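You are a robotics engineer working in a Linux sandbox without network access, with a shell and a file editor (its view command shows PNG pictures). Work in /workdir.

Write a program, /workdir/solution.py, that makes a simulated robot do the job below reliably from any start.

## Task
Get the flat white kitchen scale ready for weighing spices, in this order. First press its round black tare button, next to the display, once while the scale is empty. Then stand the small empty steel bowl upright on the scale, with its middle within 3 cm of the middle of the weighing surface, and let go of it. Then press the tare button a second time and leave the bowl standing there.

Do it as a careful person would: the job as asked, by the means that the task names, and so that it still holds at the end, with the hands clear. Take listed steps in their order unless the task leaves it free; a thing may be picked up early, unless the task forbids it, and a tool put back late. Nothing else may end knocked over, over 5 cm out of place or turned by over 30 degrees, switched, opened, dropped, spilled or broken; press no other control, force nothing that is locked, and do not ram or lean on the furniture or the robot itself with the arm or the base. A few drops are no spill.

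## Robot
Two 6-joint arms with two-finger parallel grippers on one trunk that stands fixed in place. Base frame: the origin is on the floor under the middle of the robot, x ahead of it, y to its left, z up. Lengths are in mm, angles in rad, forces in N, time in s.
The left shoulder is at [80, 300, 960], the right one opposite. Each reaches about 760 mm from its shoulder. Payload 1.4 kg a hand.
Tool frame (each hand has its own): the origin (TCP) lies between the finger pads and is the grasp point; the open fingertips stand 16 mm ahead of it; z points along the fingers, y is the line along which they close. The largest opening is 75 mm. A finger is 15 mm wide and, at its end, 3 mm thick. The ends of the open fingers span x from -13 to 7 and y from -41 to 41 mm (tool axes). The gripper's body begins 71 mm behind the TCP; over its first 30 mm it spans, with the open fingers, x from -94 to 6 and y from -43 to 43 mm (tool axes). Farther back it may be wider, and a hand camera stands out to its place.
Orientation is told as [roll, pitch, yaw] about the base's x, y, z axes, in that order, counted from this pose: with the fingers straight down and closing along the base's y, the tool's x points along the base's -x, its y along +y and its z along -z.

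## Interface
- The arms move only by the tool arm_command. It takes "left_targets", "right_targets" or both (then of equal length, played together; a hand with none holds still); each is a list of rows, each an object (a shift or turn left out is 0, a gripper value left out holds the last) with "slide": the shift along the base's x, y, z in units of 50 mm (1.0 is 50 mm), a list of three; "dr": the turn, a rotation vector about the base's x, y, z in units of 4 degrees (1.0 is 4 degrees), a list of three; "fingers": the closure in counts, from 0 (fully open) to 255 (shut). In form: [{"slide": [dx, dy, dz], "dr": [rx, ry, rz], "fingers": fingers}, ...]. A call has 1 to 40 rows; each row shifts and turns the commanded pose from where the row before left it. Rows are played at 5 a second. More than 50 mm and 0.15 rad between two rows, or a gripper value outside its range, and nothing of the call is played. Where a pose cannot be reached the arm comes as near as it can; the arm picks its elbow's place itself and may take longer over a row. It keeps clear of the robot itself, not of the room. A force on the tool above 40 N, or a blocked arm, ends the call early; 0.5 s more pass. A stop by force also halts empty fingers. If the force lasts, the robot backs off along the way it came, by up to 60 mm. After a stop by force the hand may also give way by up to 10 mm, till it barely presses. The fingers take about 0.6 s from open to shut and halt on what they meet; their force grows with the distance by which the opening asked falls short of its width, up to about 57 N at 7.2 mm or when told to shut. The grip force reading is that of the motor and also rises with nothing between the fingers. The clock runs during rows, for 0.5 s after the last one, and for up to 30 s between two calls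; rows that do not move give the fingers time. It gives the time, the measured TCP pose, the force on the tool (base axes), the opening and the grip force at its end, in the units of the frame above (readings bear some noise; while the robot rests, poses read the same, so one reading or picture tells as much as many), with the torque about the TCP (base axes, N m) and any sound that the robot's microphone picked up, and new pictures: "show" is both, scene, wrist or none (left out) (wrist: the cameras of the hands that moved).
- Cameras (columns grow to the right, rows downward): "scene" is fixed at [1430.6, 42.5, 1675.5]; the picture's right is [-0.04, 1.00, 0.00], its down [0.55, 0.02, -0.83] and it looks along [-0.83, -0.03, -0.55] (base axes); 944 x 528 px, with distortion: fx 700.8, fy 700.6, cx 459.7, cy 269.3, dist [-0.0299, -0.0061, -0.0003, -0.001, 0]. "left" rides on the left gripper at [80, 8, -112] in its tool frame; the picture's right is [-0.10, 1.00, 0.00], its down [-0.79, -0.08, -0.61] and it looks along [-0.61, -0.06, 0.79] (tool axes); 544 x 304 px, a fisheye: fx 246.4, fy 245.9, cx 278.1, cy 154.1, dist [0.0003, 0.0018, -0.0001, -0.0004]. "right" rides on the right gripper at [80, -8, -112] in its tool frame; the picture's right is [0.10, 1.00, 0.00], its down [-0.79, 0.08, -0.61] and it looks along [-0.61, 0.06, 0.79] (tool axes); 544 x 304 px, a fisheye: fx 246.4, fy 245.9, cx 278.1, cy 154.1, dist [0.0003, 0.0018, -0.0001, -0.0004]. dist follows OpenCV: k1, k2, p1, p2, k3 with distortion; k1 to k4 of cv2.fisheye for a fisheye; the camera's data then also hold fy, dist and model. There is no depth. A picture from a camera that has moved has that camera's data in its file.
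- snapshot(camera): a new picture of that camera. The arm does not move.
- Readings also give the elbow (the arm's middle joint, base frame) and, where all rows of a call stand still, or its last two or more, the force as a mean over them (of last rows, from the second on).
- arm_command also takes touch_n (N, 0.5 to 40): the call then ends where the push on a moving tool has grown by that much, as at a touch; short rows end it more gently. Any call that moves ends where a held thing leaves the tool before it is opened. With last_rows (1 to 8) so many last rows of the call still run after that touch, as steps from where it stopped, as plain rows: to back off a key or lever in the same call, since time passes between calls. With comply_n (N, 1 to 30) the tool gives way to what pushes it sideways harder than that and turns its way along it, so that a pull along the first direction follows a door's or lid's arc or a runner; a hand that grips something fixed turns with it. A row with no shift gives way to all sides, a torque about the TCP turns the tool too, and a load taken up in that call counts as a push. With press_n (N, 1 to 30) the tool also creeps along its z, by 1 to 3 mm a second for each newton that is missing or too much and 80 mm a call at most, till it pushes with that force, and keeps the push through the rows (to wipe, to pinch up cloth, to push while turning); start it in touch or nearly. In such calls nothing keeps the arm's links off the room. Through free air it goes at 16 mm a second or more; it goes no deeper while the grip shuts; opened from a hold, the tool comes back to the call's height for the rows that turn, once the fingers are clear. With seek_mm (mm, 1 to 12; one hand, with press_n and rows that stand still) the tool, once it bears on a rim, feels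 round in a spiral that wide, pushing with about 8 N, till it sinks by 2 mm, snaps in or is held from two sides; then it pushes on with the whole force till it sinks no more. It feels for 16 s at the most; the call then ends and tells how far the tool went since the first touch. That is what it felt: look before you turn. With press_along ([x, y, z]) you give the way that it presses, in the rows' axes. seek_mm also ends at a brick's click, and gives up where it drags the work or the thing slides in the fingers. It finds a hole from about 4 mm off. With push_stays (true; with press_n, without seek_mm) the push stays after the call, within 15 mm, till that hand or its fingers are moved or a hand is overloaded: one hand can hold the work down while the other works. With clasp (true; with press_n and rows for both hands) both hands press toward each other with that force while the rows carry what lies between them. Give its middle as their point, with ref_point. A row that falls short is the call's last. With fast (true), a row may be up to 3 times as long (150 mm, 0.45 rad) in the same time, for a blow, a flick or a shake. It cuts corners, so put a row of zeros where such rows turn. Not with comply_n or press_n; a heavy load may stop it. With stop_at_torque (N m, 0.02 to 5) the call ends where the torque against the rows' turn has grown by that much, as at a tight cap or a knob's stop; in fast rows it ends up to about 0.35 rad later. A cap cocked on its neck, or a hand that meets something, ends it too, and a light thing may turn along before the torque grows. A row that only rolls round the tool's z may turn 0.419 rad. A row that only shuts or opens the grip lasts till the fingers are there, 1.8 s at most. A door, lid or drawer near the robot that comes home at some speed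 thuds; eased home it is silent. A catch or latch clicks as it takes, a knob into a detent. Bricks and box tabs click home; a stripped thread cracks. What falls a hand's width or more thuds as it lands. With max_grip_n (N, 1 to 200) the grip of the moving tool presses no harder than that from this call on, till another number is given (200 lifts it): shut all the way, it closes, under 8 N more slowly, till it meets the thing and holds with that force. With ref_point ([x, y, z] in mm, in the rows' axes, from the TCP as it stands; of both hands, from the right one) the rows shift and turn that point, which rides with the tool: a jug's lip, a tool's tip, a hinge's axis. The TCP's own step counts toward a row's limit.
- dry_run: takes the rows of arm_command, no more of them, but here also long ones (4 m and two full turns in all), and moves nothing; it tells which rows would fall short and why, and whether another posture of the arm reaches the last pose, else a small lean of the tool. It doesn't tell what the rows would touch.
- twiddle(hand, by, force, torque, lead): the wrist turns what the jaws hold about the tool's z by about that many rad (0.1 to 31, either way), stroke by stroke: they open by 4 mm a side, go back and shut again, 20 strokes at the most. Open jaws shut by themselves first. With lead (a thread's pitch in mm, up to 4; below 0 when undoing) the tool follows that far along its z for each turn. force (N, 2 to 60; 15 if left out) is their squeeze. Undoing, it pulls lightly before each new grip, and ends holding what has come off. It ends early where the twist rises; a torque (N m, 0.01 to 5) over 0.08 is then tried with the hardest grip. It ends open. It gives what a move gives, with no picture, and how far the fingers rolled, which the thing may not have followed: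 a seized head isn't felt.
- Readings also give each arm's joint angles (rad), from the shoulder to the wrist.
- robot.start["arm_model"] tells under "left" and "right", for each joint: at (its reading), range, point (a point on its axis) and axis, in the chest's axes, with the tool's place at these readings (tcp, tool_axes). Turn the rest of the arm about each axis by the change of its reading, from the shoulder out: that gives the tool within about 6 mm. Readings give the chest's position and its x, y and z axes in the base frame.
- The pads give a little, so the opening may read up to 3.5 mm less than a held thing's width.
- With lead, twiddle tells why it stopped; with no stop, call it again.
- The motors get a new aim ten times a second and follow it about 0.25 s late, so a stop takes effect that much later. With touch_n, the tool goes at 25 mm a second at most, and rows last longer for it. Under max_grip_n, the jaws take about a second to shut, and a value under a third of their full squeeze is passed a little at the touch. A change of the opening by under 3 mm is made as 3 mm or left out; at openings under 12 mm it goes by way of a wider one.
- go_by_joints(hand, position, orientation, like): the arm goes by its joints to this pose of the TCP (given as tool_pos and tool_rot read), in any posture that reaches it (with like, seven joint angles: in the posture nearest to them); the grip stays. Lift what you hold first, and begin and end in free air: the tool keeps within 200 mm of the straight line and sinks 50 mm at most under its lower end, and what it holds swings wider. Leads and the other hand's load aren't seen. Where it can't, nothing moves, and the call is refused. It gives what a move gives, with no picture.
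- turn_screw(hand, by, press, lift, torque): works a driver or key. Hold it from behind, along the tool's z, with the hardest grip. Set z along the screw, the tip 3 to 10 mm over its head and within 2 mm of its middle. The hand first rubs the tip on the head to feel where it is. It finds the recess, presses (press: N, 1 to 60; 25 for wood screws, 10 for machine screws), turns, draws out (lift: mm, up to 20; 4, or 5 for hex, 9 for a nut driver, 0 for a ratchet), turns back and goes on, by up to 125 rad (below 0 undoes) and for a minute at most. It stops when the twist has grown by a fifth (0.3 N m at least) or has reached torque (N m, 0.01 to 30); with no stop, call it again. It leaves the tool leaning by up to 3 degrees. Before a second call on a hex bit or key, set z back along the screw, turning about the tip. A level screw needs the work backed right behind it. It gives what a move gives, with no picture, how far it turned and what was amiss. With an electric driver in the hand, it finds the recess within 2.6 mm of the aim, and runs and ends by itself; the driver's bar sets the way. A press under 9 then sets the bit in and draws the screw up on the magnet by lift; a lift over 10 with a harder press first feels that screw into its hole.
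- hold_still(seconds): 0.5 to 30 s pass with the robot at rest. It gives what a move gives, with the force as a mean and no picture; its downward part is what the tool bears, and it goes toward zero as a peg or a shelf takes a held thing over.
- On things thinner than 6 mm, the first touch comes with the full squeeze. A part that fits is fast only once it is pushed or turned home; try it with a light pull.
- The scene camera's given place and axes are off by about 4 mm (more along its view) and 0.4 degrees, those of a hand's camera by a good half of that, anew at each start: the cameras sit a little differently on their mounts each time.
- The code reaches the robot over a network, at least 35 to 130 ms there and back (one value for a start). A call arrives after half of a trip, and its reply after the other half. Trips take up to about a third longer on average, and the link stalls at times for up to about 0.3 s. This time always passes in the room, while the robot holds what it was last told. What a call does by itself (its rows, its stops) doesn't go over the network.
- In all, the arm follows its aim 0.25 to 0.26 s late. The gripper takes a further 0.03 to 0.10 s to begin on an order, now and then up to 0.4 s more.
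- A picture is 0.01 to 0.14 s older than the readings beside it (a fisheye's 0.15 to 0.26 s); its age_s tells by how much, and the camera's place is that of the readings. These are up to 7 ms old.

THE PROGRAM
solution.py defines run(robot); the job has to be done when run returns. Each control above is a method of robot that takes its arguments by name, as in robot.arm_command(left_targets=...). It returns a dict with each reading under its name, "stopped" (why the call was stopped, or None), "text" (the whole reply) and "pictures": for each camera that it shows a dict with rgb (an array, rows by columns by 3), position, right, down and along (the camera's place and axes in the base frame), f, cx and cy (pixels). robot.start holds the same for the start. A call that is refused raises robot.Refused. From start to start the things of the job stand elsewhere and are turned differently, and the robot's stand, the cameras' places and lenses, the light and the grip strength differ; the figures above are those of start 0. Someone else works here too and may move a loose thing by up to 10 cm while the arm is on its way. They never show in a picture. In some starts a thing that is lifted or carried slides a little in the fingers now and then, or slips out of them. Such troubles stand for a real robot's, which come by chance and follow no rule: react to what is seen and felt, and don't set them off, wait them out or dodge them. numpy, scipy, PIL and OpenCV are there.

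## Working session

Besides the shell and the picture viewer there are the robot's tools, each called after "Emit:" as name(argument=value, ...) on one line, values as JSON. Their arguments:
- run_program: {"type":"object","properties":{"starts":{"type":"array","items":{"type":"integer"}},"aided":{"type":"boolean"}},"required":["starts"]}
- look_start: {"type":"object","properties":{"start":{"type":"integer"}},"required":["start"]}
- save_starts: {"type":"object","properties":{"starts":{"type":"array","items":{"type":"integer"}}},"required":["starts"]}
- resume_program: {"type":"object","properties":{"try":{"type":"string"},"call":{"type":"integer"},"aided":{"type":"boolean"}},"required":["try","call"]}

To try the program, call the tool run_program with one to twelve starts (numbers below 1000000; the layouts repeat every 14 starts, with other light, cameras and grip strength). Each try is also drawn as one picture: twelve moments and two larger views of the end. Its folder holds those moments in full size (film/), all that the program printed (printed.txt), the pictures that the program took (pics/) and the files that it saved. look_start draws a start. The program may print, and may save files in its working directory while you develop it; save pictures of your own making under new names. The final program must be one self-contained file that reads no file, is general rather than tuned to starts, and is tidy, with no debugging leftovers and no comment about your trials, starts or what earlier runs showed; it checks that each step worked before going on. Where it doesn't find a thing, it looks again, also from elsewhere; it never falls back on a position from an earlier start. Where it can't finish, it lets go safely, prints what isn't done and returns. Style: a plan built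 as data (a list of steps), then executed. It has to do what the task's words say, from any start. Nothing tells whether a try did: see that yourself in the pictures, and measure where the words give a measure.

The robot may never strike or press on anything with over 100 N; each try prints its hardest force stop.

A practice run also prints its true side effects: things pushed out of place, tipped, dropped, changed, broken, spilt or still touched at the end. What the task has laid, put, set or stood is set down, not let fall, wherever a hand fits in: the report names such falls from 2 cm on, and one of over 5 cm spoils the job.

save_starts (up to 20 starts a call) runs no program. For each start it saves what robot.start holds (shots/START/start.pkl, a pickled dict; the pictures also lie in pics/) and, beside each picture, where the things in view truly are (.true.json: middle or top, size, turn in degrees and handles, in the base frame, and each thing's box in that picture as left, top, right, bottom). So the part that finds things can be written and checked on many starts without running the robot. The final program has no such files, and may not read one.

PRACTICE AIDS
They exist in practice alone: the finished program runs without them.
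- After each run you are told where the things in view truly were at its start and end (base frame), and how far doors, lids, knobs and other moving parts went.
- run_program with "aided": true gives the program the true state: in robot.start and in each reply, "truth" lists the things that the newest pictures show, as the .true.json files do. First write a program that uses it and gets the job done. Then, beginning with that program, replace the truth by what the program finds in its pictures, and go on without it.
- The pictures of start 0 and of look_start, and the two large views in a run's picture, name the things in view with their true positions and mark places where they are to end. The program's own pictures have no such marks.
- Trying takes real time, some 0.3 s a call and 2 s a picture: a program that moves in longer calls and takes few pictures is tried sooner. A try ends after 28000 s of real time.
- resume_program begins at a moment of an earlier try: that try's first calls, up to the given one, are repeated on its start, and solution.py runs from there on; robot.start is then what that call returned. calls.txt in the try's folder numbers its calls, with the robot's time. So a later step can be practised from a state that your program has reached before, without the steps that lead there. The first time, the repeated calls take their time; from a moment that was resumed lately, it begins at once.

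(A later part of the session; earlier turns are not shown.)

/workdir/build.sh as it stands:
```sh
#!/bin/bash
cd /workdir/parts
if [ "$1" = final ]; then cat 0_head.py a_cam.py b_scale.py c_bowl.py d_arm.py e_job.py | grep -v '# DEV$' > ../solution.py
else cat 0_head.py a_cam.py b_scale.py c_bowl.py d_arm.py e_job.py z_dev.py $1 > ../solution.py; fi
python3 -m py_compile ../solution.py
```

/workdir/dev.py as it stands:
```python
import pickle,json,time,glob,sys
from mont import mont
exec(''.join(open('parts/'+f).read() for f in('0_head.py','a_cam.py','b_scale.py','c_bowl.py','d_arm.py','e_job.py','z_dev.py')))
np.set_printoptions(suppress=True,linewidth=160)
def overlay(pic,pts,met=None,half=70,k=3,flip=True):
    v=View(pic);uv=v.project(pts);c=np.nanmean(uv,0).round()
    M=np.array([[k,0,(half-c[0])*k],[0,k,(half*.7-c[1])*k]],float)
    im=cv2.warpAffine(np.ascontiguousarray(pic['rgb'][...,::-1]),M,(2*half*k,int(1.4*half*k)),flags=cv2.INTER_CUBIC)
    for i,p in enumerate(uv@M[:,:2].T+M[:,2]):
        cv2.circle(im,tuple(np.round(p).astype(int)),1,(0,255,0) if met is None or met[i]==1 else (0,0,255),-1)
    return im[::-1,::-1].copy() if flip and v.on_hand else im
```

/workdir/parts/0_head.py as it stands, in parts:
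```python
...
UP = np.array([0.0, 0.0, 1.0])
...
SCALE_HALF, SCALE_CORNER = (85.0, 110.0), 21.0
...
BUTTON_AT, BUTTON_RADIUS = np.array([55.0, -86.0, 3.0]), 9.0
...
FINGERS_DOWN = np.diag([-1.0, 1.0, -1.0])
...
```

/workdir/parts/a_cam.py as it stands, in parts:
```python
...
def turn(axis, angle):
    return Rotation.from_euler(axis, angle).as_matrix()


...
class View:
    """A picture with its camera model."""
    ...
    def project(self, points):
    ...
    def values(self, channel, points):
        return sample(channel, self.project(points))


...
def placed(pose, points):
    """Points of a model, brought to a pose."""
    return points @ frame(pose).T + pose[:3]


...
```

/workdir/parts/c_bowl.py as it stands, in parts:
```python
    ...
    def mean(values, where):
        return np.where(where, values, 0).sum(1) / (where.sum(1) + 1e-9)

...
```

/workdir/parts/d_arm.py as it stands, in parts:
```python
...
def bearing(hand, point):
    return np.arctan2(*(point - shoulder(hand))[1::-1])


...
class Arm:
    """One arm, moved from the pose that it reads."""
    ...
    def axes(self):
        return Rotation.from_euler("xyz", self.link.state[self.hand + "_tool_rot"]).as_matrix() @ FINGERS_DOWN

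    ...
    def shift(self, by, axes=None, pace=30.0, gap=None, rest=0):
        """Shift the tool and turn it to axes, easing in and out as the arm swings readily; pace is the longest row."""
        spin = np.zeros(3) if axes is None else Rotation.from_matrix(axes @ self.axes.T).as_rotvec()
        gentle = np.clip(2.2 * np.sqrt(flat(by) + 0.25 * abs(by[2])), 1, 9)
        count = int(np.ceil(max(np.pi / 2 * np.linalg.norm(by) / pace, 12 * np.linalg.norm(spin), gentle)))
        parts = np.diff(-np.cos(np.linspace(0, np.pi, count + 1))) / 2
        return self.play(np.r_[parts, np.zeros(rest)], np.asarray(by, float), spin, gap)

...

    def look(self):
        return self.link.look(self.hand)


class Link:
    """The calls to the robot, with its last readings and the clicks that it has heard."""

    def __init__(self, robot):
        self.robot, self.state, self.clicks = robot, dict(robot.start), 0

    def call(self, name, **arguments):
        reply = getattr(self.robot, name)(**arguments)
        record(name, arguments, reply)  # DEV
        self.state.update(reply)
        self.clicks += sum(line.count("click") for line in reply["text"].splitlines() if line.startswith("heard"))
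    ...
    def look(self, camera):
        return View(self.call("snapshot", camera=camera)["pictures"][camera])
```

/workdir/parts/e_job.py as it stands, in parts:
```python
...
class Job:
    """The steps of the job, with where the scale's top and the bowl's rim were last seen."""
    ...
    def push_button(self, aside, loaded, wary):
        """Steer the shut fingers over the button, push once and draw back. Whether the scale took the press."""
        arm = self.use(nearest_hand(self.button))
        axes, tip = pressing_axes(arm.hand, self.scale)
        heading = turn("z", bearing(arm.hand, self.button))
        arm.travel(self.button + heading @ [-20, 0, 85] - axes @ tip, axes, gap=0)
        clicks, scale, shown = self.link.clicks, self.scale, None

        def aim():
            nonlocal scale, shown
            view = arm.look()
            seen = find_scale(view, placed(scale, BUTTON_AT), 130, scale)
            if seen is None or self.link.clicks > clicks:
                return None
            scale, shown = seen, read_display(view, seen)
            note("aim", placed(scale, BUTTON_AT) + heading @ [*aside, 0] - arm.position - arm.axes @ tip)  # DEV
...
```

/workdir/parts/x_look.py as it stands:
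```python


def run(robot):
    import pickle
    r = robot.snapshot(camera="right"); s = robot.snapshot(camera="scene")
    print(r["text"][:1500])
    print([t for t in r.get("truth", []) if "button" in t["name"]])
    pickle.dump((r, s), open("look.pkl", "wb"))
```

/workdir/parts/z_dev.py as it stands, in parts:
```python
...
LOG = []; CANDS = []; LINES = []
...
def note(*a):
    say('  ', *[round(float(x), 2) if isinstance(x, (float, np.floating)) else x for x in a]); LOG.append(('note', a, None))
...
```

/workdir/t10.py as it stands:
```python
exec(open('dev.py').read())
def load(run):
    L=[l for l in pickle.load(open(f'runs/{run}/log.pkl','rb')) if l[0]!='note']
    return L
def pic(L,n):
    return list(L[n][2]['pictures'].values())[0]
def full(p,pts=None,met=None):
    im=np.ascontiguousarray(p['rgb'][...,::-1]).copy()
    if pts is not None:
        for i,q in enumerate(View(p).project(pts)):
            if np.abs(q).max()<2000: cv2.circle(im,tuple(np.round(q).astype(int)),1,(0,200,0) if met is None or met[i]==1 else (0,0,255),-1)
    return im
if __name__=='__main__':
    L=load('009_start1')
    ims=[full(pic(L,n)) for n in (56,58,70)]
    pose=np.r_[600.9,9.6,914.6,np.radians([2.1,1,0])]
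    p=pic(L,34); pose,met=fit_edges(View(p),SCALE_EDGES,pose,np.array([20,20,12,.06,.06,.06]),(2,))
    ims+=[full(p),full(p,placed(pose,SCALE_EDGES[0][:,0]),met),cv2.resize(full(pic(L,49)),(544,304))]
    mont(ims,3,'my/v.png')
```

View /workdir/my/v.png

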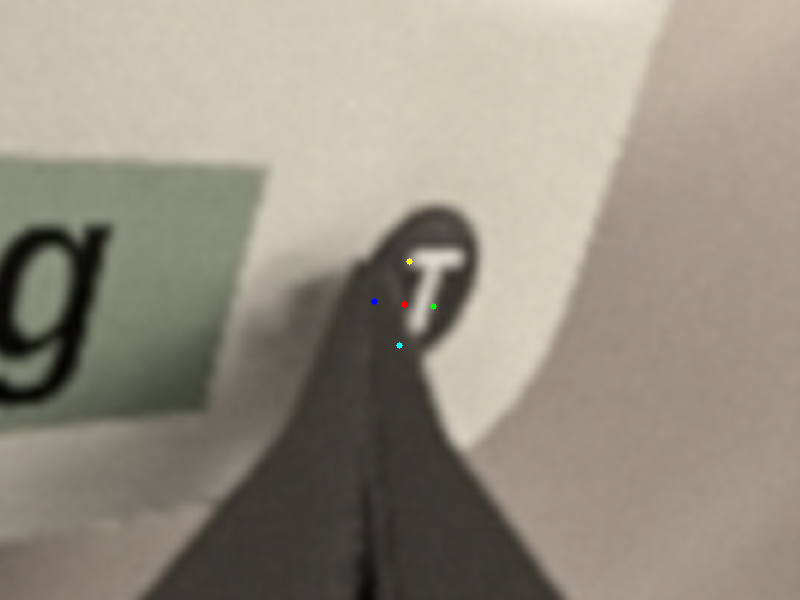

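```bash
cd /workdir && cat > t22.py <<'EOF'
exec(open('t10.py').read().split("if __name__")[0])
np.set_printoptions(suppress=True,precision=1,linewidth=200)
def finger_shift(v,pos,ax):
    # lateral offset of the dark shut fingers near their ends
    y=np.arange(-20,20.1,0.25)
    out=[]
    for z in (10,4,-2):
        pts=pos+np.stack([0*y+3,y,0*y+z],-1)@ax.T
        l=v.values(v.light,pts); thr=(np.nanmin(l)+np.nanmedian(np.r_[l[:15],l[-15:]]))/2
        d=y[l<thr]; out.append((d.min()+d.max())/2 if len(d) else np.nan)
    return np.array(out)
rows=[]
for run in sorted(glob.glob('runs/01[234]_start*')):
    LL=pickle.load(open(run+'/log.pkl','rb'))
    last=None; first=None
    for i,l in enumerate(LL):
        if l[0]=='snapshot' and l[1]['camera']!='scene': lastpic=l[2]['pictures'][l[1]['camera']]
        if l[0]=='arm_command': 
            prev=state if 'state' in dir() else None
            state=l[2]; h='left' if 'left_targets' in l[1] else 'right'
            pos=np.array(state[h+'_tool_pos']); ax=Rotation.from_euler('xyz',state[h+'_tool_rot']).as_matrix()@FINGERS_DOWN
        if l[0]=='note' and l[1][0]=='find_scale' and l[1][1] and l[1][2] is not None: last=l[1][2].copy(); last[3:]=np.radians(last[3:])
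        if l[0]=='note' and l[1][0]=='aim' and first is None: first=finger_shift(View(lastpic),pos,ax)
        if l[0]=='arm_command' and 'click' in l[2]['text']:
            b=placed(last,BUTTON_AT); side=1 if ax[2,1]>0 else -1
            tip=pos+ax@[0,-3*side,16]; e=(tip-b)@turn('z',bearing(h,b))
            real=(tip+ax@[0,np.median(first),0]-b)@turn('z',bearing(h,b))
            print(run[5:],h,side,e,first,real, np.degrees(np.arccos(-ax[2,2])).round()); rows.append(np.r_[e,real]); first=None
rows=np.array(rows); print(rows.mean(0),rows.std(0),rows.min(0),rows.max(0))
EOF
python3 t22.py
```

```text
012_start21 right 1 [-0.9 -1.9  0.7] [0.8 0.8 0.9] [-0.3 -1.9  1.1] 36.0
012_start21 right 1 [-1.9  0.   1.2] [1.  1.  1.1] [-1.1  0.   1.8] 36.0
012_start3 right 1 [-1.4  0.8  0.2] [0.4 0.4 0.5] [-1.1  0.8  0.5] 44.0
012_start3 right 1 [-0.5  0.7 -0.4] [ 0.  -0.1 -0.1] [-0.6  0.7 -0.5] 43.0
012_start35 right 1 [1.1 0.1 1. ] [-5.4 -5.4 -5.4] [-3.2  0.1 -2.3] 38.0
012_start35 right 1 [ 2.5 -0.6  1.4] [-5.4 -5.2 -5.2] [-1.6 -0.6 -1.9] 38.0
012_start44 right 1 [ 0.7  1.2 -1.5] [2.4 2.4 2.4] [2.5 1.2 0.1] 41.0
012_start44 right 1 [ 2.2 -1.5 -1.9] [2.2 2.4 2.4] [ 4.  -1.4 -0.3] 42.0
012_start6 right 1 [-1.7  0.7 -3.2] [-1.9 -1.8 -1.8] [-3.1  0.7 -4.3] 39.0
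012_start6 right 1 [-4.2  1.8 -1.5] [-2.  -1.9 -1.9] [-5.7  1.8 -2.7] 37.0
012_start7 right 1 [-2.1  0.9  1.5] [1.2 1.1 1.1] [-1.2  0.9  2.1] 37.0
012_start7 right 1 [-0.7  0.1  1.5] [1.6 1.6 1.6] [0.7 0.1 2.5] 36.0
012_start8 right 1 [-3.3  0.8  1.7] [0.4 0.5 0.2] [-3.   0.8  1.9] 26.0
012_start8 right 1 [-3.1  0.4  1.5] [0.6 0.8 0.8] [-2.4  0.4  1.8] 27.0
012_start9 right 1 [ 4.   2.9 -3.1] [-0.5 -0.5 -0.6] [ 3.6  2.9 -3.4] 41.0
012_start9 right 1 [ 2.2  2.8 -3.7] [-0.6 -0.6 -0.5] [ 1.7  2.8 -4.1] 41.0
013_start10 right 1 [-2.5  0.5 -1.9] [-0.6 -0.6 -0.6] [-3.   0.5 -2.3] 37.0
013_start10 right 1 [-1.5  1.2 -2.2] [-0.5 -0.4 -0.5] [-1.9  1.2 -2.5] 37.0
013_start11 right 1 [-2.2 -0.4 -2.5] [-0.9 -0.9 -0.9] [-2.8 -0.4 -3.1] 40.0
013_start11 right 1 [-0.6  0.8 -2.1] [-0.9 -0.9 -0.9] [-1.3  0.8 -2.6] 40.0
013_start12 right 1 [-1.4  0.2 -0.4] [0.2 0.1 0.4] [-1.2  0.2 -0.2] 42.0
013_start12 right 1 [-0.5 -0.3 -1.3] [0.2 0.2 0.4] [-0.3 -0.3 -1.1] 42.0
013_start13 right 1 [-0.9 -0.2 -3. ] [-1.5 -1.5 -1.4] [-2.1 -0.2 -3.9] 38.0
013_start13 right 1 [-3.   0.1 -3.1] [-1.4 -1.2 -1.1] [-4.   0.1 -3.9] 39.0
013_start14 right 1 [ 4.4  1.5 -3.4] [0.9 0.8 0.9] [ 5.1  1.5 -2.9] 38.0
013_start14 right 1 [ 2.3 -0.1 -3.3] [1.2 1.1 1.2] [ 3.3 -0.2 -2.5] 37.0
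013_start15 right 1 [ 1.5  1.7 -3.9] [2.1 2.1 2.1] [ 3.   1.7 -2.4] 46.0
013_start15 right 1 [ 3.   0.8 -4. ] [1.5 1.6 1.6] [ 4.1  0.8 -2.8] 45.0
013_start16 right 1 [ 2.3  0.6 -3.6] [-2.8 -2.6 -2.5] [ 0.3  0.7 -5.3] 41.0
013_start16 right 1 [ 1.7  1.5 -3. ] [-2.9 -2.9 -2.8] [-0.5  1.5 -4.8] 40.0
013_start17 right 1 [-3.   0.6 -4.2] [2.6 2.6 2.5] [-1.1  0.6 -2.5] 41.0
013_start17 right 1 [-2.4  1.6 -3.9] [2.8 2.6 2.6] [-0.4  1.5 -2.1] 41.0
013_start18 right 1 [-2.6  1.6 -4. ] [1.1 1.1 1.1] [-1.7  1.6 -3.4] 35.0
013_start18 right 1 [-1.9  1.5 -2.7] [1.2 1.2 1.2] [-0.9  1.5 -2. ] 35.0
013_start19 right 1 [ 3.3  1.4 -2.9] [-0.2 -0.5 -0.2] [ 3.1  1.4 -3.1] 39.0
013_start19 right 1 [ 3.8 -0.4 -2.9] [0. 0. 0.] [ 3.8 -0.4 -2.9] 39.0
013_start20 right 1 [-1.8  0.9 -0.5] [-1.1 -1.1 -1.1] [-2.7  0.9 -1.2] 38.0
013_start20 right 1 [-0.6  2.8 -0.5] [-0.8 -0.8 -0.8] [-1.2  2.8 -0.9] 38.0
013_start22 right 1 [-3.7 -0.8  2.5] [0.6 0.5 0.6] [-3.1 -0.8  2.8] 28.0
013_start22 right 1 [-3.6  1.   2. ] [0.6 0.6 0.8] [-3.1  1.   2.3] 28.0
014_start23 right 1 [ 3.6  0.7 -2.3] [-0.4 -0.4 -0.4] [ 3.3  0.7 -2.6] 41.0
014_start23 right 1 [ 2.7  0.5 -2.9] [-0.5 -0.5 -0.4] [ 2.3  0.4 -3.3] 41.0
014_start24 right 1 [-3.3  1.6 -4.8] [1.  1.  1.1] [-2.5  1.6 -4.2] 34.0
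014_start24 right 1 [-4.2  0.8 -5. ] [0.6 0.6 0.6] [-3.6  0.8 -4.6] 34.0
014_start25 right 1 [-0.9  1.6 -1.3] [-1.9 -1.9 -1.8] [-2.3  1.6 -2.5] 39.0
014_start25 right 1 [-1.5 -1.1 -1.6] [-1.9 -1.9 -1.9] [-3.  -1.1 -2.8] 39.0
014_start26 right 1 [-0.8  1.3 -3.9] [-1.2 -1.2 -1.2] [-1.7  1.3 -4.8] 43.0
014_start26 right 1 [-1.7 -0.8 -3.6] [-1.5 -1.5 -1.4] [-2.8 -0.8 -4.6] 44.0
014_start27 right 1 [-1.9 -0.9 -1.8] [-0.9 -0.9 -0.8] [-2.6 -1.  -2.3] 39.0
014_start27 right 1 [-2.2 -1.6 -1.7] [-0.9 -0.9 -0.8] [-2.9 -1.7 -2.3] 38.0
014_start28 right 1 [ 3.   2.4 -2.8] [1.1 1.  1.1] [ 3.8  2.4 -2.1] 41.0
014_start28 right 1 [ 4.9  1.3 -1.4] [1.1 1.1 1.2] [ 5.7  1.3 -0.7] 40.0
014_start29 right 1 [ 1.5  1.4 -4. ] [2.6 2.6 2.8] [ 3.4  1.4 -2.2] 44.0
014_start29 right 1 [ 2.5  0.3 -3.7] [2.2 2.2 2.2] [ 4.1  0.3 -2.2] 45.0
014_start30 right 1 [-0.4  0.5 -4.1] [-3.6 -3.6 -3.5] [-3.2  0.5 -6.4] 40.0
014_start30 right 1 [ 0.3 -0.3 -3.9] [-4. -4. -4.] [-2.7 -0.3 -6.5] 41.0
014_start31 right 1 [-0.9  1.9 -1.7] [-0.4 -0.4 -0.2] [-1.2  1.9 -2. ] 41.0
014_start31 right 1 [-1.3  1.  -1.7] [0.1 0.1 0.1] [-1.2  1.  -1.6] 41.0
014_start32 right 1 [-3.1  0.9 -1.8] [0.6 0.6 0.6] [-2.5  0.9 -1.4] 36.0
014_start32 right 1 [-2.6  0.9 -1.8] [0.6 0.8 0.8] [-2.   0.9 -1.3] 36.0
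014_start33 right 1 [ 4.8  1.1 -2.1] [-3.1 -3.1 -3.1] [ 2.4  1.2 -4.1] 40.0
014_start33 right 1 [ 3.2 -0.3 -0.4] [-3. -3. -3.] [ 0.8 -0.3 -2.3] 39.0
014_start34 right 1 [-1.6  1.6  2.4] [0.8 0.8 0.8] [-1.   1.6  2.9] 38.0
014_start34 right 1 [-1.1  1.2  2.6] [0.6 0.6 0.8] [-0.6  1.2  3. ] 39.0
[-0.3  0.7 -1.8 -0.5  0.7 -1.9] [2.5 1.  2.  2.7 1.  2.3] [-4.2 -1.9 -5.  -5.7 -1.9 -6.5] [4.9 2.9 2.6 5.7 2.9 3. ]
```

```bash
cd /workdir && ./build.sh x_look.py && for r in 012_start44 013_start17 012_start6 014_start28 012_start35 014_start24; do echo $r $(grep -m1 click runs/$r/dev.txt | cut -d' ' -f1); done
```

```text
012_start44 16
013_start17 12
012_start6 18
014_start28 14
012_start35 14
014_start24 12
```

Emit:
resume_program(try="012_start44", call=16, aided=true)

```text
start 44: the program ran to its end; ended at 29 s after 2 calls; force stops 0; side effects: scale is still touched; scale tare is still touched; picture: runs/016_start44/film.png
truly, at the start (base frame, mm): kitchen scale tare button middle [655.0, -126.0, 919.0], slid to -0.0 (shut 0.0, open 2.0); small steel bowl middle [495.0, 159.0, 918.0], turned 126.0 degrees; kitchen scale pan top [600.0, -22.0, 918.0], turned 0.0 degrees; spoon middle [665.0, 200.0, 909.0], turned 86.0 degrees; kitchen scale middle [600.0, -40.0, 909.0], turned 0.0 degrees; small dough ball middle [698.0, 429.0, 914.0]
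truly, at the end (base frame, mm): kitchen scale tare button middle [655.0, -126.0, 918.0], slid to 1.3 (shut 0.0, open 2.0); small steel bowl middle [495.0, 159.0, 918.0], turned 126.0 degrees; kitchen scale pan top [600.0, -22.0, 918.0], turned 0.0 degrees; kitchen scale middle [600.0, -40.0, 909.0], turned 0.0 degrees; herb bowl middle [885.0, 130.0, 926.0], turned 0.0 degrees; spoon middle [665.0, 200.0, 909.0], turned 86.0 degrees; pastry brush middle [755.0, 220.0, 906.0], turned 94.0 degrees
truly, parts that move: kitchen scale tare button slides from 0 (shut) to 2 (open) mm: -0 at the start, -0 to 1.3 on the way, 1.3 at the end
taken
[{'name': 'kitchen scale tare button', 'centre': [655.0, -126.0, 918.0], 'handles': [[655.0, -126.0, 919.0]], 'moves': 'slides', 'axis': [0.0, 0.0, -1.0], 'now': 1.3, 'shut_open': [0.0, 2.0]}]
```

Emit:
resume_program(try="013_start17", call=12, aided=true)

```text
start 17: the program ran to its end; ended at 26 s after 2 calls; force stops 0; side effects: scale tare is still touched; picture: runs/017_start17/film.png
truly, at the start (base frame, mm): kitchen scale tare button middle [655.0, -76.0, 919.0], slid to -0.0 (shut 0.0, open 2.0); small steel bowl middle [412.0, 208.0, 918.0], turned -94.0 degrees; kitchen scale pan top [600.0, 28.0, 918.0], turned 0.0 degrees; spoon middle [665.0, 250.0, 909.0], turned 86.0 degrees; kitchen scale middle [600.0, 10.0, 909.0], turned 0.0 degrees; small dough ball middle [698.0, 479.0, 914.0]
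truly, at the end (base frame, mm): kitchen scale tare button middle [655.0, -76.0, 918.0], slid to 1.4 (shut 0.0, open 2.0); small steel bowl middle [412.0, 208.0, 918.0], turned -94.0 degrees; kitchen scale pan top [600.0, 28.0, 918.0], turned 0.0 degrees; kitchen scale middle [600.0, 10.0, 909.0], turned 0.0 degrees; herb bowl middle [885.0, 180.0, 926.0], turned 0.0 degrees; spoon middle [665.0, 250.0, 909.0], turned 86.0 degrees; pastry brush middle [755.0, 270.0, 906.0], turned 94.0 degrees
truly, parts that move: kitchen scale tare button slides from 0 (shut) to 2 (open) mm: -0 at the start, -0 to 1.4 on the way, 1.4 at the end
taken
[{'name': 'kitchen scale tare button', 'centre': [655.0, -76.0, 918.0], 'handles': [[655.0, -76.0, 919.0]], 'moves': 'slides', 'axis': [0.0, 0.0, -1.0], 'now': 1.4, 'shut_open': [0.0, 2.0]}]
```

Emit:
resume_program(try="012_start6", call=18, aided=true)

```text
start 6: the program ran to its end; ended at 30 s after 2 calls; force stops 0; side effects: scale tare is still touched; picture: runs/018_start6/film.png
truly, at the start (base frame, mm): kitchen scale tare button middle [655.0, -126.0, 919.0], slid to -0.0 (shut 0.0, open 2.0); small steel bowl middle [530.0, 319.0, 918.0], turned 85.0 degrees; kitchen scale pan top [600.0, -22.0, 918.0], turned 0.0 degrees; spoon middle [665.0, 200.0, 909.0], turned 86.0 degrees; kitchen scale middle [600.0, -40.0, 909.0], turned 0.0 degrees; small dough ball middle [698.0, 429.0, 914.0]; pastry brush middle [755.0, 220.0, 906.0], turned 94.0 degrees
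truly, at the end (base frame, mm): kitchen scale tare button middle [655.0, -126.0, 917.0], slid to 1.7 (shut 0.0, open 2.0); small steel bowl middle [530.0, 319.0, 918.0], turned 85.0 degrees; kitchen scale pan top [600.0, -22.0, 918.0], turned 0.0 degrees; kitchen scale middle [600.0, -40.0, 909.0], turned 0.0 degrees; herb bowl middle [885.0, 130.0, 926.0], turned 0.0 degrees; spoon middle [665.0, 200.0, 909.0], turned 86.0 degrees; pastry brush middle [755.0, 220.0, 906.0], turned 94.0 degrees
truly, parts that move: kitchen scale tare button slides from 0 (shut) to 2 (open) mm: -0 at the start, -0 to 1.7 on the way, 1.7 at the end
taken
[{'name': 'kitchen scale tare button', 'centre': [655.0, -126.0, 917.0], 'handles': [[655.0, -126.0, 919.0]], 'moves': 'slides', 'axis': [0.0, 0.0, -1.0], 'now': 1.7, 'shut_open': [0.0, 2.0]}]
```

Emit:
resume_program(try="014_start28", call=14, aided=true)

```text
start 28: the program ran to its end; ended at 29 s after 2 calls; force stops 0; side effects: scale tare is still touched; picture: runs/019_start28/film.png
truly, at the start (base frame, mm): kitchen scale tare button middle [655.0, -176.0, 919.0], slid to -0.0 (shut 0.0, open 2.0); small steel bowl middle [450.0, 122.0, 918.0], turned -20.0 degrees; kitchen scale pan top [600.0, -72.0, 918.0], turned 0.0 degrees; kitchen scale middle [600.0, -90.0, 909.0], turned 0.0 degrees; spoon middle [665.0, 150.0, 909.0], turned 86.0 degrees; small dough ball middle [698.0, 379.0, 914.0]
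truly, at the end (base frame, mm): kitchen scale tare button middle [655.0, -176.0, 917.0], slid to 2.0 (shut 0.0, open 2.0); small steel bowl middle [450.0, 122.0, 918.0], turned -20.0 degrees; kitchen scale pan top [600.0, -72.0, 918.0], turned 0.0 degrees; kitchen scale middle [600.0, -90.0, 909.0], turned 0.0 degrees; herb bowl middle [885.0, 80.0, 926.0], turned 0.0 degrees; spoon middle [665.0, 150.0, 909.0], turned 86.0 degrees; pastry brush middle [755.0, 170.0, 906.0], turned 94.0 degrees
truly, parts that move: kitchen scale tare button slides from 0 (shut) to 2 (open) mm: -0 at the start, -0 to 2 on the way, 2 at the end
taken
[{'name': 'kitchen scale tare button', 'centre': [655.0, -176.0, 917.0], 'handles': [[655.0, -176.0, 918.0]], 'moves': 'slides', 'axis': [0.0, 0.0, -1.0], 'now': 2.0, 'shut_open': [0.0, 2.0]}]
```

Emit:
resume_program(try="012_start35", call=14, aided=true)

```text
start 35: the program ran to its end; ended at 27 s after 2 calls; force stops 0; side effects: scale tare is still touched; picture: runs/020_start35/film.png
truly, at the start (base frame, mm): kitchen scale tare button middle [655.0, -176.0, 919.0], slid to -0.0 (shut 0.0, open 2.0); small steel bowl middle [534.0, 253.0, 918.0], turned -1.0 degrees; kitchen scale pan top [600.0, -72.0, 918.0], turned 0.0 degrees; kitchen scale middle [600.0, -90.0, 909.0], turned 0.0 degrees; spoon middle [665.0, 150.0, 909.0], turned 86.0 degrees; small dough ball middle [698.0, 379.0, 914.0]
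truly, at the end (base frame, mm): kitchen scale tare button middle [655.0, -176.0, 917.0], slid to 1.9 (shut 0.0, open 2.0); small steel bowl middle [534.0, 253.0, 918.0], turned -1.0 degrees; kitchen scale pan top [600.0, -72.0, 918.0], turned 0.0 degrees; kitchen scale middle [600.0, -90.0, 909.0], turned 0.0 degrees; herb bowl middle [885.0, 80.0, 926.0], turned 0.0 degrees; spoon middle [665.0, 150.0, 909.0], turned 86.0 degrees; pastry brush middle [755.0, 170.0, 906.0], turned 94.0 degrees
truly, parts that move: kitchen scale tare button slides from 0 (shut) to 2 (open) mm: -0 at the start, -0 to 1.9 on the way, 1.9 at the end
taken
[{'name': 'kitchen scale tare button', 'centre': [655.0, -176.0, 917.0], 'handles': [[655.0, -176.0, 919.0]], 'moves': 'slides', 'axis': [0.0, 0.0, -1.0], 'now': 1.9, 'shut_open': [0.0, 2.0]}]
```

Emit:
resume_program(try="014_start24", call=12, aided=true)

```text
start 24: the program ran to its end; ended at 26 s after 2 calls; force stops 0; side effects: scale tare is still touched; picture: runs/021_start24/film.png
truly, at the start (base frame, mm): kitchen scale tare button middle [655.0, -176.0, 919.0], slid to -0.0 (shut 0.0, open 2.0); small steel bowl middle [437.0, 34.0, 918.0], turned -46.0 degrees; kitchen scale pan top [600.0, -72.0, 918.0], turned 0.0 degrees; kitchen scale middle [600.0, -90.0, 909.0], turned 0.0 degrees; spoon middle [665.0, 150.0, 909.0], turned 86.0 degrees; small dough ball middle [698.0, 379.0, 914.0]
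truly, at the end (base frame, mm): kitchen scale tare button middle [655.0, -176.0, 917.0], slid to 2.0 (shut 0.0, open 2.0); small steel bowl middle [437.0, 34.0, 918.0], turned -46.0 degrees; kitchen scale pan top [600.0, -72.0, 918.0], turned 0.0 degrees; kitchen scale middle [600.0, -90.0, 909.0], turned 0.0 degrees; herb bowl middle [885.0, 80.0, 926.0], turned 0.0 degrees; spoon middle [665.0, 150.0, 909.0], turned 86.0 degrees; pastry brush middle [755.0, 170.0, 906.0], turned 94.0 degrees
truly, parts that move: kitchen scale tare button slides from 0 (shut) to 2 (open) mm: -0 at the start, -0 to 2 on the way, 2 at the end
taken
[{'name': 'kitchen scale tare button', 'centre': [655.0, -176.0, 917.0], 'handles': [[655.0, -176.0, 918.0]], 'moves': 'slides', 'axis': [0.0, 0.0, -1.0], 'now': 2.0, 'shut_open': [0.0, 2.0]}]
```

```bash
cd /workdir && ./build.sh && cat > t23.py <<'EOF'
exec(open('t10.py').read().split("if __name__")[0])
ims=[];ims2=[]
for run in ['016_start44','017_start17','018_start6','019_start28','020_start35','021_start24']:
    r,s=pickle.load(open(f'runs/{run}/look.pkl','rb'))
    b=[t for t in r['truth'] if 'button' in t['name']][0]['centre']
    im=full(r['pictures']['right']); 
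    ims.append(cv2.resize(im[110:210,220:320],None,fx=3,fy=3,interpolation=cv2.INTER_CUBIC))
    p=s['pictures']['scene'];u=View(p).project(np.array(b,float));x,y=u.astype(int);im=full(p)
    ims2.append(cv2.resize(im[y-25:y+25,x-25:x+25],None,fx=6,fy=6,interpolation=cv2.INTER_CUBIC))
cv2.imwrite('my/v.png',np.vstack([np.hstack(ims),np.hstack(ims2)]))
EOF
python3 t23.py
```

```text
(no output)
```

View /workdir/my/v.png

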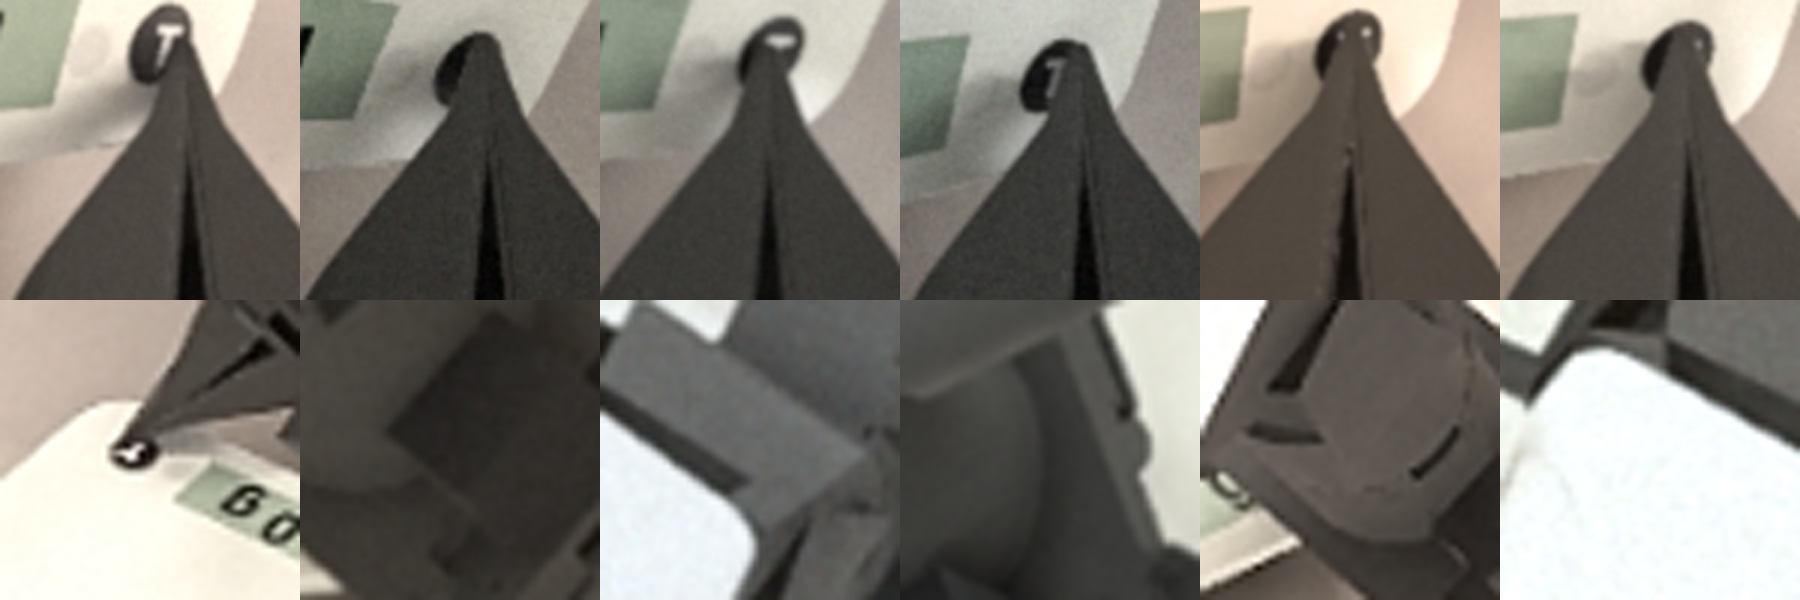

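```bash
cd /workdir && cat runs/014_start32/dev.txt | cut -c1-170 | sed -n '36,110p'
```

```text
19 look left truth [567.0, 261.0, 918.0] 0 
   find_bowl True [555.3 265.  927.4   0.    0.    0. ] 2.24
   tilt left 53.0
20 44.4 l [-15.   29.9 -39.1] -> [524.2, 295.9, 977.4] gap 41.8  
21 look left truth [567.0, 261.0, 918.0] 0 
   follow_bowl [560.  263.6 918.2] [ 4.7 -1.4 -9.2] [0.2 2.1] [66.7 97.2]
22 47.3 l [ 26.6   0.3 -36.4] -> [549.7, 296.3, 948.4] gap 41.8  
23 look left truth [567.0, 261.0, 918.0] 0 
   follow_bowl [560.8 262.  920.4] [ 0.8 -1.6  2.2] [-1.1 -0.2] [54.2 90. ]
24 49.6 l [  2.   -1.7 -19.3] -> [551.6, 295.6, 930.1] gap 41.8  
25 look left truth [567.0, 261.0, 918.0] 0 
   follow_bowl [560.3 261.5 920.4] [-0.5 -0.5  0. ] [0.3 0.3] [56.2 95. ]
26 52.0 l [ -0.4  -1.5 -16.7] -> [551.8, 293.0, 914.3] gap 41.8  
27 look left truth [567.0, 261.0, 918.0] 0 
   follow_bowl [565.6 260.5 917.2] [ 5.3 -1.  -3.2] [-0.3 -1.4] [58.3 92.5]
28 54.3 l [ 4.7  0.2 -4.1] -> [556.1, 293.1, 910.7] gap 41.8  
29 look left truth [566.0, 261.0, 919.0] 1 
   follow_bowl [567.6 260.7 917. ] [ 2.1  0.1 -0.3] [0.1 0.6] [50. 90.]
30 55.9 l [0. 0. 0.] -> [559.6, 292.0, 913.0] gap 5.5  
31 58.6 l [ 0.  0. 52.] -> [552.3, 292.1, 943.1] gap 5.0  
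32 look left truth [554.0, 261.0, 950.0] 11 
   follow_bowl [558.4 260.2 945. ] [-2.2 -0.6 -1.6] [0.6 3.7] [66.7 80. ]
33 61.8 l [  20.5 -110.2   -5.5] -> [571.9, 185.6, 946.5] gap 5.0  
34 look left truth [566.0, 153.0, 955.0] 14 
   follow_bowl [570.6 154.3 950.6] [-0.6  1.2  2. ] [0.  4.4] [58.3 92.5]
35 65.2 l [  19.7 -113.9    0.2] -> [594.3, 71.6, 948.5] gap 5.0  
36 look left truth [582.0, 38.0, 956.0] 14 
   follow_bowl [586.7  40.6 951.6] [-0.8 -0.5 -1.2] [2.5 0.2] [70.8 87.5]
37 68.6 l [  16.9 -113.9   -0.6] -> [612.4, -41.7, 950.1] gap 4.6  
38 look left truth [596.0, -77.0, 956.0] 20 
   follow_bowl [603.4 -74.1 950.2] [ 3.  -2.8 -2.9] [8.2 4. ] [66.7 72.5]
   find_scale True [601.  -84.1 900.4   2.6   3.3   0.2] 1.61
39 70.4 l [-1.   0.7 -4. ] -> [611.9, -41.5, 949.4] gap 4.6  
40 71.8 l [-1.   0.7 -4. ] -> [610.1, -40.5, 941.9] gap 4.6  
41 73.2 l [-1.   0.7 -4. ] -> [608.9, -40.7, 936.9] gap 4.6  
42 74.5 l [-1.   0.7 -4. ] -> [610.6, -41.8, 936.1] gap 4.6  
43 75.9 l [-1.   0.7 -4. ] -> [612.5, -42.6, 935.6] gap 4.6  
44 77.3 l [-1.   0.7 -4. ] -> [613.0, -43.0, 935.2] gap 4.4  
45 78.6 l [ 1.5 -1.   6. ] -> [612.6, -42.8, 935.5] gap 4.4  
46 79.8 l [0. 0. 0.] -> [611.2, -42.0, 933.8] gap 35.5  
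47 81.8 l [ 0.  0. 30.] -> [609.4, -41.0, 950.8] gap 35.4  
48 84.1 l [-20.9  13.7  35. ] -> [591.0, -29.9, 990.9] gap 35.4  
49 85.9 l [ 0.   0.  29.1] -> [588.8, -28.0, 1013.6] gap 35.4  
50 91.9 l [-401.8  577.5   26.4] -> [188.1, 547.4, 1051.7] gap 35.4  
51 look scene truth [606.0, -75.0, 936.0] 0 
   find_scale False [599.1 -90.4 919.5   0.1  -0.2   0.6] 1.72
   find_bowl False [606.1 -74.4 956.5   0.    0.   -0. ] 2.37
   offset [ 7.3 -2.  -0.1]
   STEP press tare with the bowl on the scale
52 97.2 r [439.6 366.  -23.2] -> [627.2, -184.3, 1024.8] gap 0.0  
53 look right truth [606.0, -75.0, 936.0] 0 
   find_scale True [612.8 -82.7 923.8   1.   -1.3  -3.5] 1.95
   display 41.0
   aim [ 27.5  10.8 -83.6]
54 100.3 r [ 27.5  10.8 -35. ] -> [656.3, -173.7, 990.6] gap 0.0  
55 look right truth [606.0, -75.0, 936.0] 0 
   find_scale True [611.7 -81.  923.1   1.1  -1.8  -3.3] 1.99
   display 41.0
   aim [ -2.4   2.  -49.8]
56 102.7 r [ -2.4   2.  -16.4] -> [654.0, -170.9, 962.0] gap 0.0  
57 look right truth [606.0, -75.0, 936.0] 0 
   find_scale True [610.7 -81.8 923.5   1.   -2.1  -3.4] 1.92
   display 41.5
   aim [ -0.7  -1.6 -20.2]
58 look scene truth [606.0, -75.0, 936.0] 0 
   find_bowl False None 1.85
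59 105.1 r [ -6.9  -2.9 -41.2] -> [650.8, -172.1, 939.7] gap 0.0  ['heard: click']
60 106.7 r [ 9.1  1.9 31. ] -> [654.0, -171.4, 964.7] gap 0.0  
61 108.6 r [ 0.  0. 60.] -> [653.0, -171.7, 1003.6] gap 0.0  ["right hand out of reach, approached as far as the arm can: row 7 (row 7: the arm can't take that pose from 
62 look right truth [606.0, -75.0, 936.0] 0 
   find_scale True [617.2 -82.  928.    1.   -2.   -3.6] 1.99
   display 29.5
   pressed 1 load zero
   STEP see that the bowl still stands there
63 114.1 r [-466.  -377.8   36.4] -> [188.5, -546.3, 1044.6] gap 0.0  
```

```bash
cd /workdir && python3 - <<'EOF'
p='parts/d_arm.py'; s=open(p).read()
s=s.replace('''    def look(self):
        return self.link.look(self.hand)

''','''    def look(self):
        return self.link.look(self.hand)

    def fingers_aside(self):
        """How far along the tool's y the camera sees the shut fingers from their place; 0 if unclear."""
        view = self.look()
        y, z = np.meshgrid(np.arange(-20, 20.1, 0.25), [10, 6, 2, -2])
        light = view.values(view.light, self.position + np.stack([0 * y, y, z], -1) @ self.axes.T)
        slope = np.gradient(np.nan_to_num(light), axis=1)
        middles = (y[0, slope.argmin(1)] + y[0, slope.argmax(1)]) / 2
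        note("fingers", middles)  # DEV
        return np.median(middles) if np.ptp(middles) < 1.5 and np.abs(middles).max() < 8 else 0.0

''')
open(p,'w').write(s)
p='parts/e_job.py'; s=open(p).read()
s=s.replace('''axes @ tip, axes, gap=0)
        clicks,''','''axes @ tip, axes, gap=0)
        tip = tip + [0, arm.fingers_aside(), 0]
        clicks,''')
open(p,'w').write(s)
EOF
./build.sh; cat > t24.py <<'EOF'
exec(open('t10.py').read().split("if __name__")[0])
np.set_printoptions(suppress=True,precision=1,linewidth=200)
class FL:
    def look(self,c): return View(self.pic)
for run in sorted(glob.glob('runs/01[234]_start*')):
    LL=pickle.load(open(run+'/log.pkl','rb')); first=True; out=[]
    for i,l in enumerate(LL):
        if l[0]=='snapshot' and l[1]['camera']!='scene': lastpic=l[2]['pictures'][l[1]['camera']]; h=l[1]['camera']
        if l[0]=='arm_command': state=l[2]
        if l[0]=='note' and l[1][0]=='aim' and first:
            f=FL(); f.pic=lastpic; f.state=state; a=Arm(f,h); v=a.fingers_aside(); out.append((float(v),LOG[-1][1][1])); first=False
        if l[0]=='note' and l[1][0]=='pressed': first=True
    print(run[5:],*out)
EOF
python3 t24.py
```

```text
012_start21 (1.125, array([1.1, 1.1, 1.4, 1.1])) (1.4375, array([1.4, 1.4, 1.5, 1.6]))
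012_start3 (0.75, array([0.6, 0.9, 0.6, 0.9])) (0.3125, array([0.2, 0.2, 0.4, 0.4]))
012_start35 (-5.25, array([-5.2, -5.2, -5.2, -5.1])) (-5.1875, array([-5.4, -5.2, -5.1, -5. ]))
012_start44 (2.8125, array([2.9, 2.6, 2.8, 3. ])) (2.6875, array([2.8, 2.5, 2.8, 2.6]))
012_start6 (-1.625, array([-1.8, -1.5, -1.8, -1.5])) (-1.5, array([-1.9, -1.5, -1.5, -1.5]))
012_start7 (1.5625, array([1.8, 1.5, 1.4, 1.6])) (2.0, array([2.1, 1.9, 2. , 2. ]))
012_start8 (0.625, array([0.8, 0.6, 0.6, 0.6])) (1.0625, array([1.1, 1.1, 1. , 1. ]))
012_start9 (-0.375, array([-0.4, -0.4, -0.4, -0.1])) (-0.25, array([-0.1, -0.4, -0.1, -0.4]))
013_start10 (-0.375, array([-0.4, -0.4, -0.4, -0.1])) (0.0, array([-0.1, -0.1,  0.1,  0.1]))
013_start11 (-0.625, array([-0.8, -0.5, -0.6, -0.6])) (-0.625, array([-0.6, -0.6, -0.6, -0.6]))
013_start12 (0.5625, array([0.5, 0.5, 0.8, 0.6])) (0.5, array([0.5, 0.5, 0.8, 0.4]))
013_start13 (-1.125, array([-1.1, -1.1, -1.1, -1.2])) (-0.875, array([-0.9, -0.9, -0.9, -1. ]))
013_start14 (1.25, array([1.2, 1.1, 1.2, 1.2])) (1.5625, array([1.4, 1.6, 1.5, 1.6]))
013_start15 (2.5, array([2.5, 2.4, 2.5, 2.5])) (1.875, array([1.8, 1.8, 2. , 2. ]))
013_start16 (-2.3125, array([-2.4, -2.5, -2.2, -2.2])) (-2.5, array([-2.5, -2.4, -2.5, -2.5]))
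013_start17 (2.875, array([2.6, 2.9, 3.1, 2.9])) (3.0, array([3., 3., 3., 3.]))
013_start18 (1.4375, array([1.5, 1.5, 1.4, 1.4])) (1.6875, array([1.8, 1.8, 1.5, 1.6]))
013_start19 (-0.0625, array([-0.1,  0. , -0.1,  0. ])) (0.25, array([0.1, 0.2, 0.2, 0.2]))
013_start20 (-0.8125, array([-0.8, -1. , -0.8, -0.9])) (-0.5, array([-0.5, -0.8, -0.5, -0.5]))
013_start22 (0.9375, array([0.9, 0.9, 1. , 1. ])) (1.0, array([1. , 1. , 1. , 1.2]))
014_start23 (0.0, array([ 0. ,  0. , -0.2,  0. ])) (-0.1875, array([-0.4, -0.1, -0.2, -0.1]))
014_start24 (1.4375, array([1.6, 1.5, 1.4, 1.4])) (1.125, array([1.1, 1. , 1.1, 1.1]))
014_start25 (-1.625, array([-1.6, -1.6, -1.6, -1.5])) (-1.625, array([-1.6, -1.6, -1.8, -1.5]))
014_start26 (-1.0, array([-1. , -1.1, -1. , -0.9])) (-1.125, array([-1. , -1.2, -1. , -1.2]))
014_start27 (-0.375, array([-0.5, -0.2, -0.5, -0.2])) (-0.4375, array([-0.5, -0.4, -0.5, -0.2]))
014_start28 (1.5, array([1.4, 1.5, 1.5, 1.6])) (1.5625, array([1.4, 1.6, 1.5, 1.6]))
014_start29 (3.1875, array([3.2, 3. , 3.2, 3.1])) (2.5625, array([2.5, 2.6, 2.5, 2.8]))
014_start30 (-3.375, array([-3.4, -3.4, -3.4, -3.2])) (-3.8125, array([-3.9, -3.8, -3.6, -3.9]))
014_start31 (0.0, array([-0.1,  0.1, -0.1,  0.1])) (0.625, array([0.4, 0.6, 0.6, 0.6]))
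014_start32 (1.0625, array([1.1, 1. , 1. , 1.2])) (1.125, array([1.1, 1.1, 1.1, 1. ]))
014_start33 (-2.8125, array([-3. , -2.8, -2.9, -2.8])) (-2.8125, array([-2.9, -2.9, -2.8, -2.5]))
014_start34 (1.0, array([1. , 1. , 1. , 1.2])) (1.0, array([1. , 1. , 1.2, 1. ]))
```

```bash
cd /workdir && cat > parts/x_drop.py <<'EOF'


_carry, _move = Job.carry, Arm.move
DROP = {}
def carry(self, arm, held):
    DROP.setdefault('job', self); DROP['held'] = held
    if 'D' not in DROP:
        seed = int(self.link.robot.start['pictures']['scene']['rgb'].astype(int).sum())
        DROP['D'] = [-14, -9, -5, -2, 2, 6, 12, 25][seed % 8]
    return _carry(self, arm, held)
def move(self, position, axes=None, **how):
    if self.gripping and 'done' not in DROP:
        job = DROP['job']
        def outside(p):
            q = np.abs((p - job.scale[:3])[:2]) - SCALE_HALF
            return q.max()
        a, b = self.position + self.axes @ DROP['held'], position + axes @ DROP['held']
        for t in np.linspace(0, 1, 200):
            if outside(a + t * (b - a)) < DROP['D']:
                DROP['done'] = 1
                _move(self, self.position + t * (position - self.position), self.axes, **how)
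                self.shift(np.zeros(3), gap=30, rest=1)
                self.shift(30 * UP)
                self.shift(np.zeros(3), gap=0, rest=1)
                print('dropped at', DROP['D']); note('dropped', DROP['D'])
                break
    return _move(self, position, axes, **how)
Job.carry, Arm.move = carry, move
EOF
./build.sh x_drop.py
```

```text
(no output)
```

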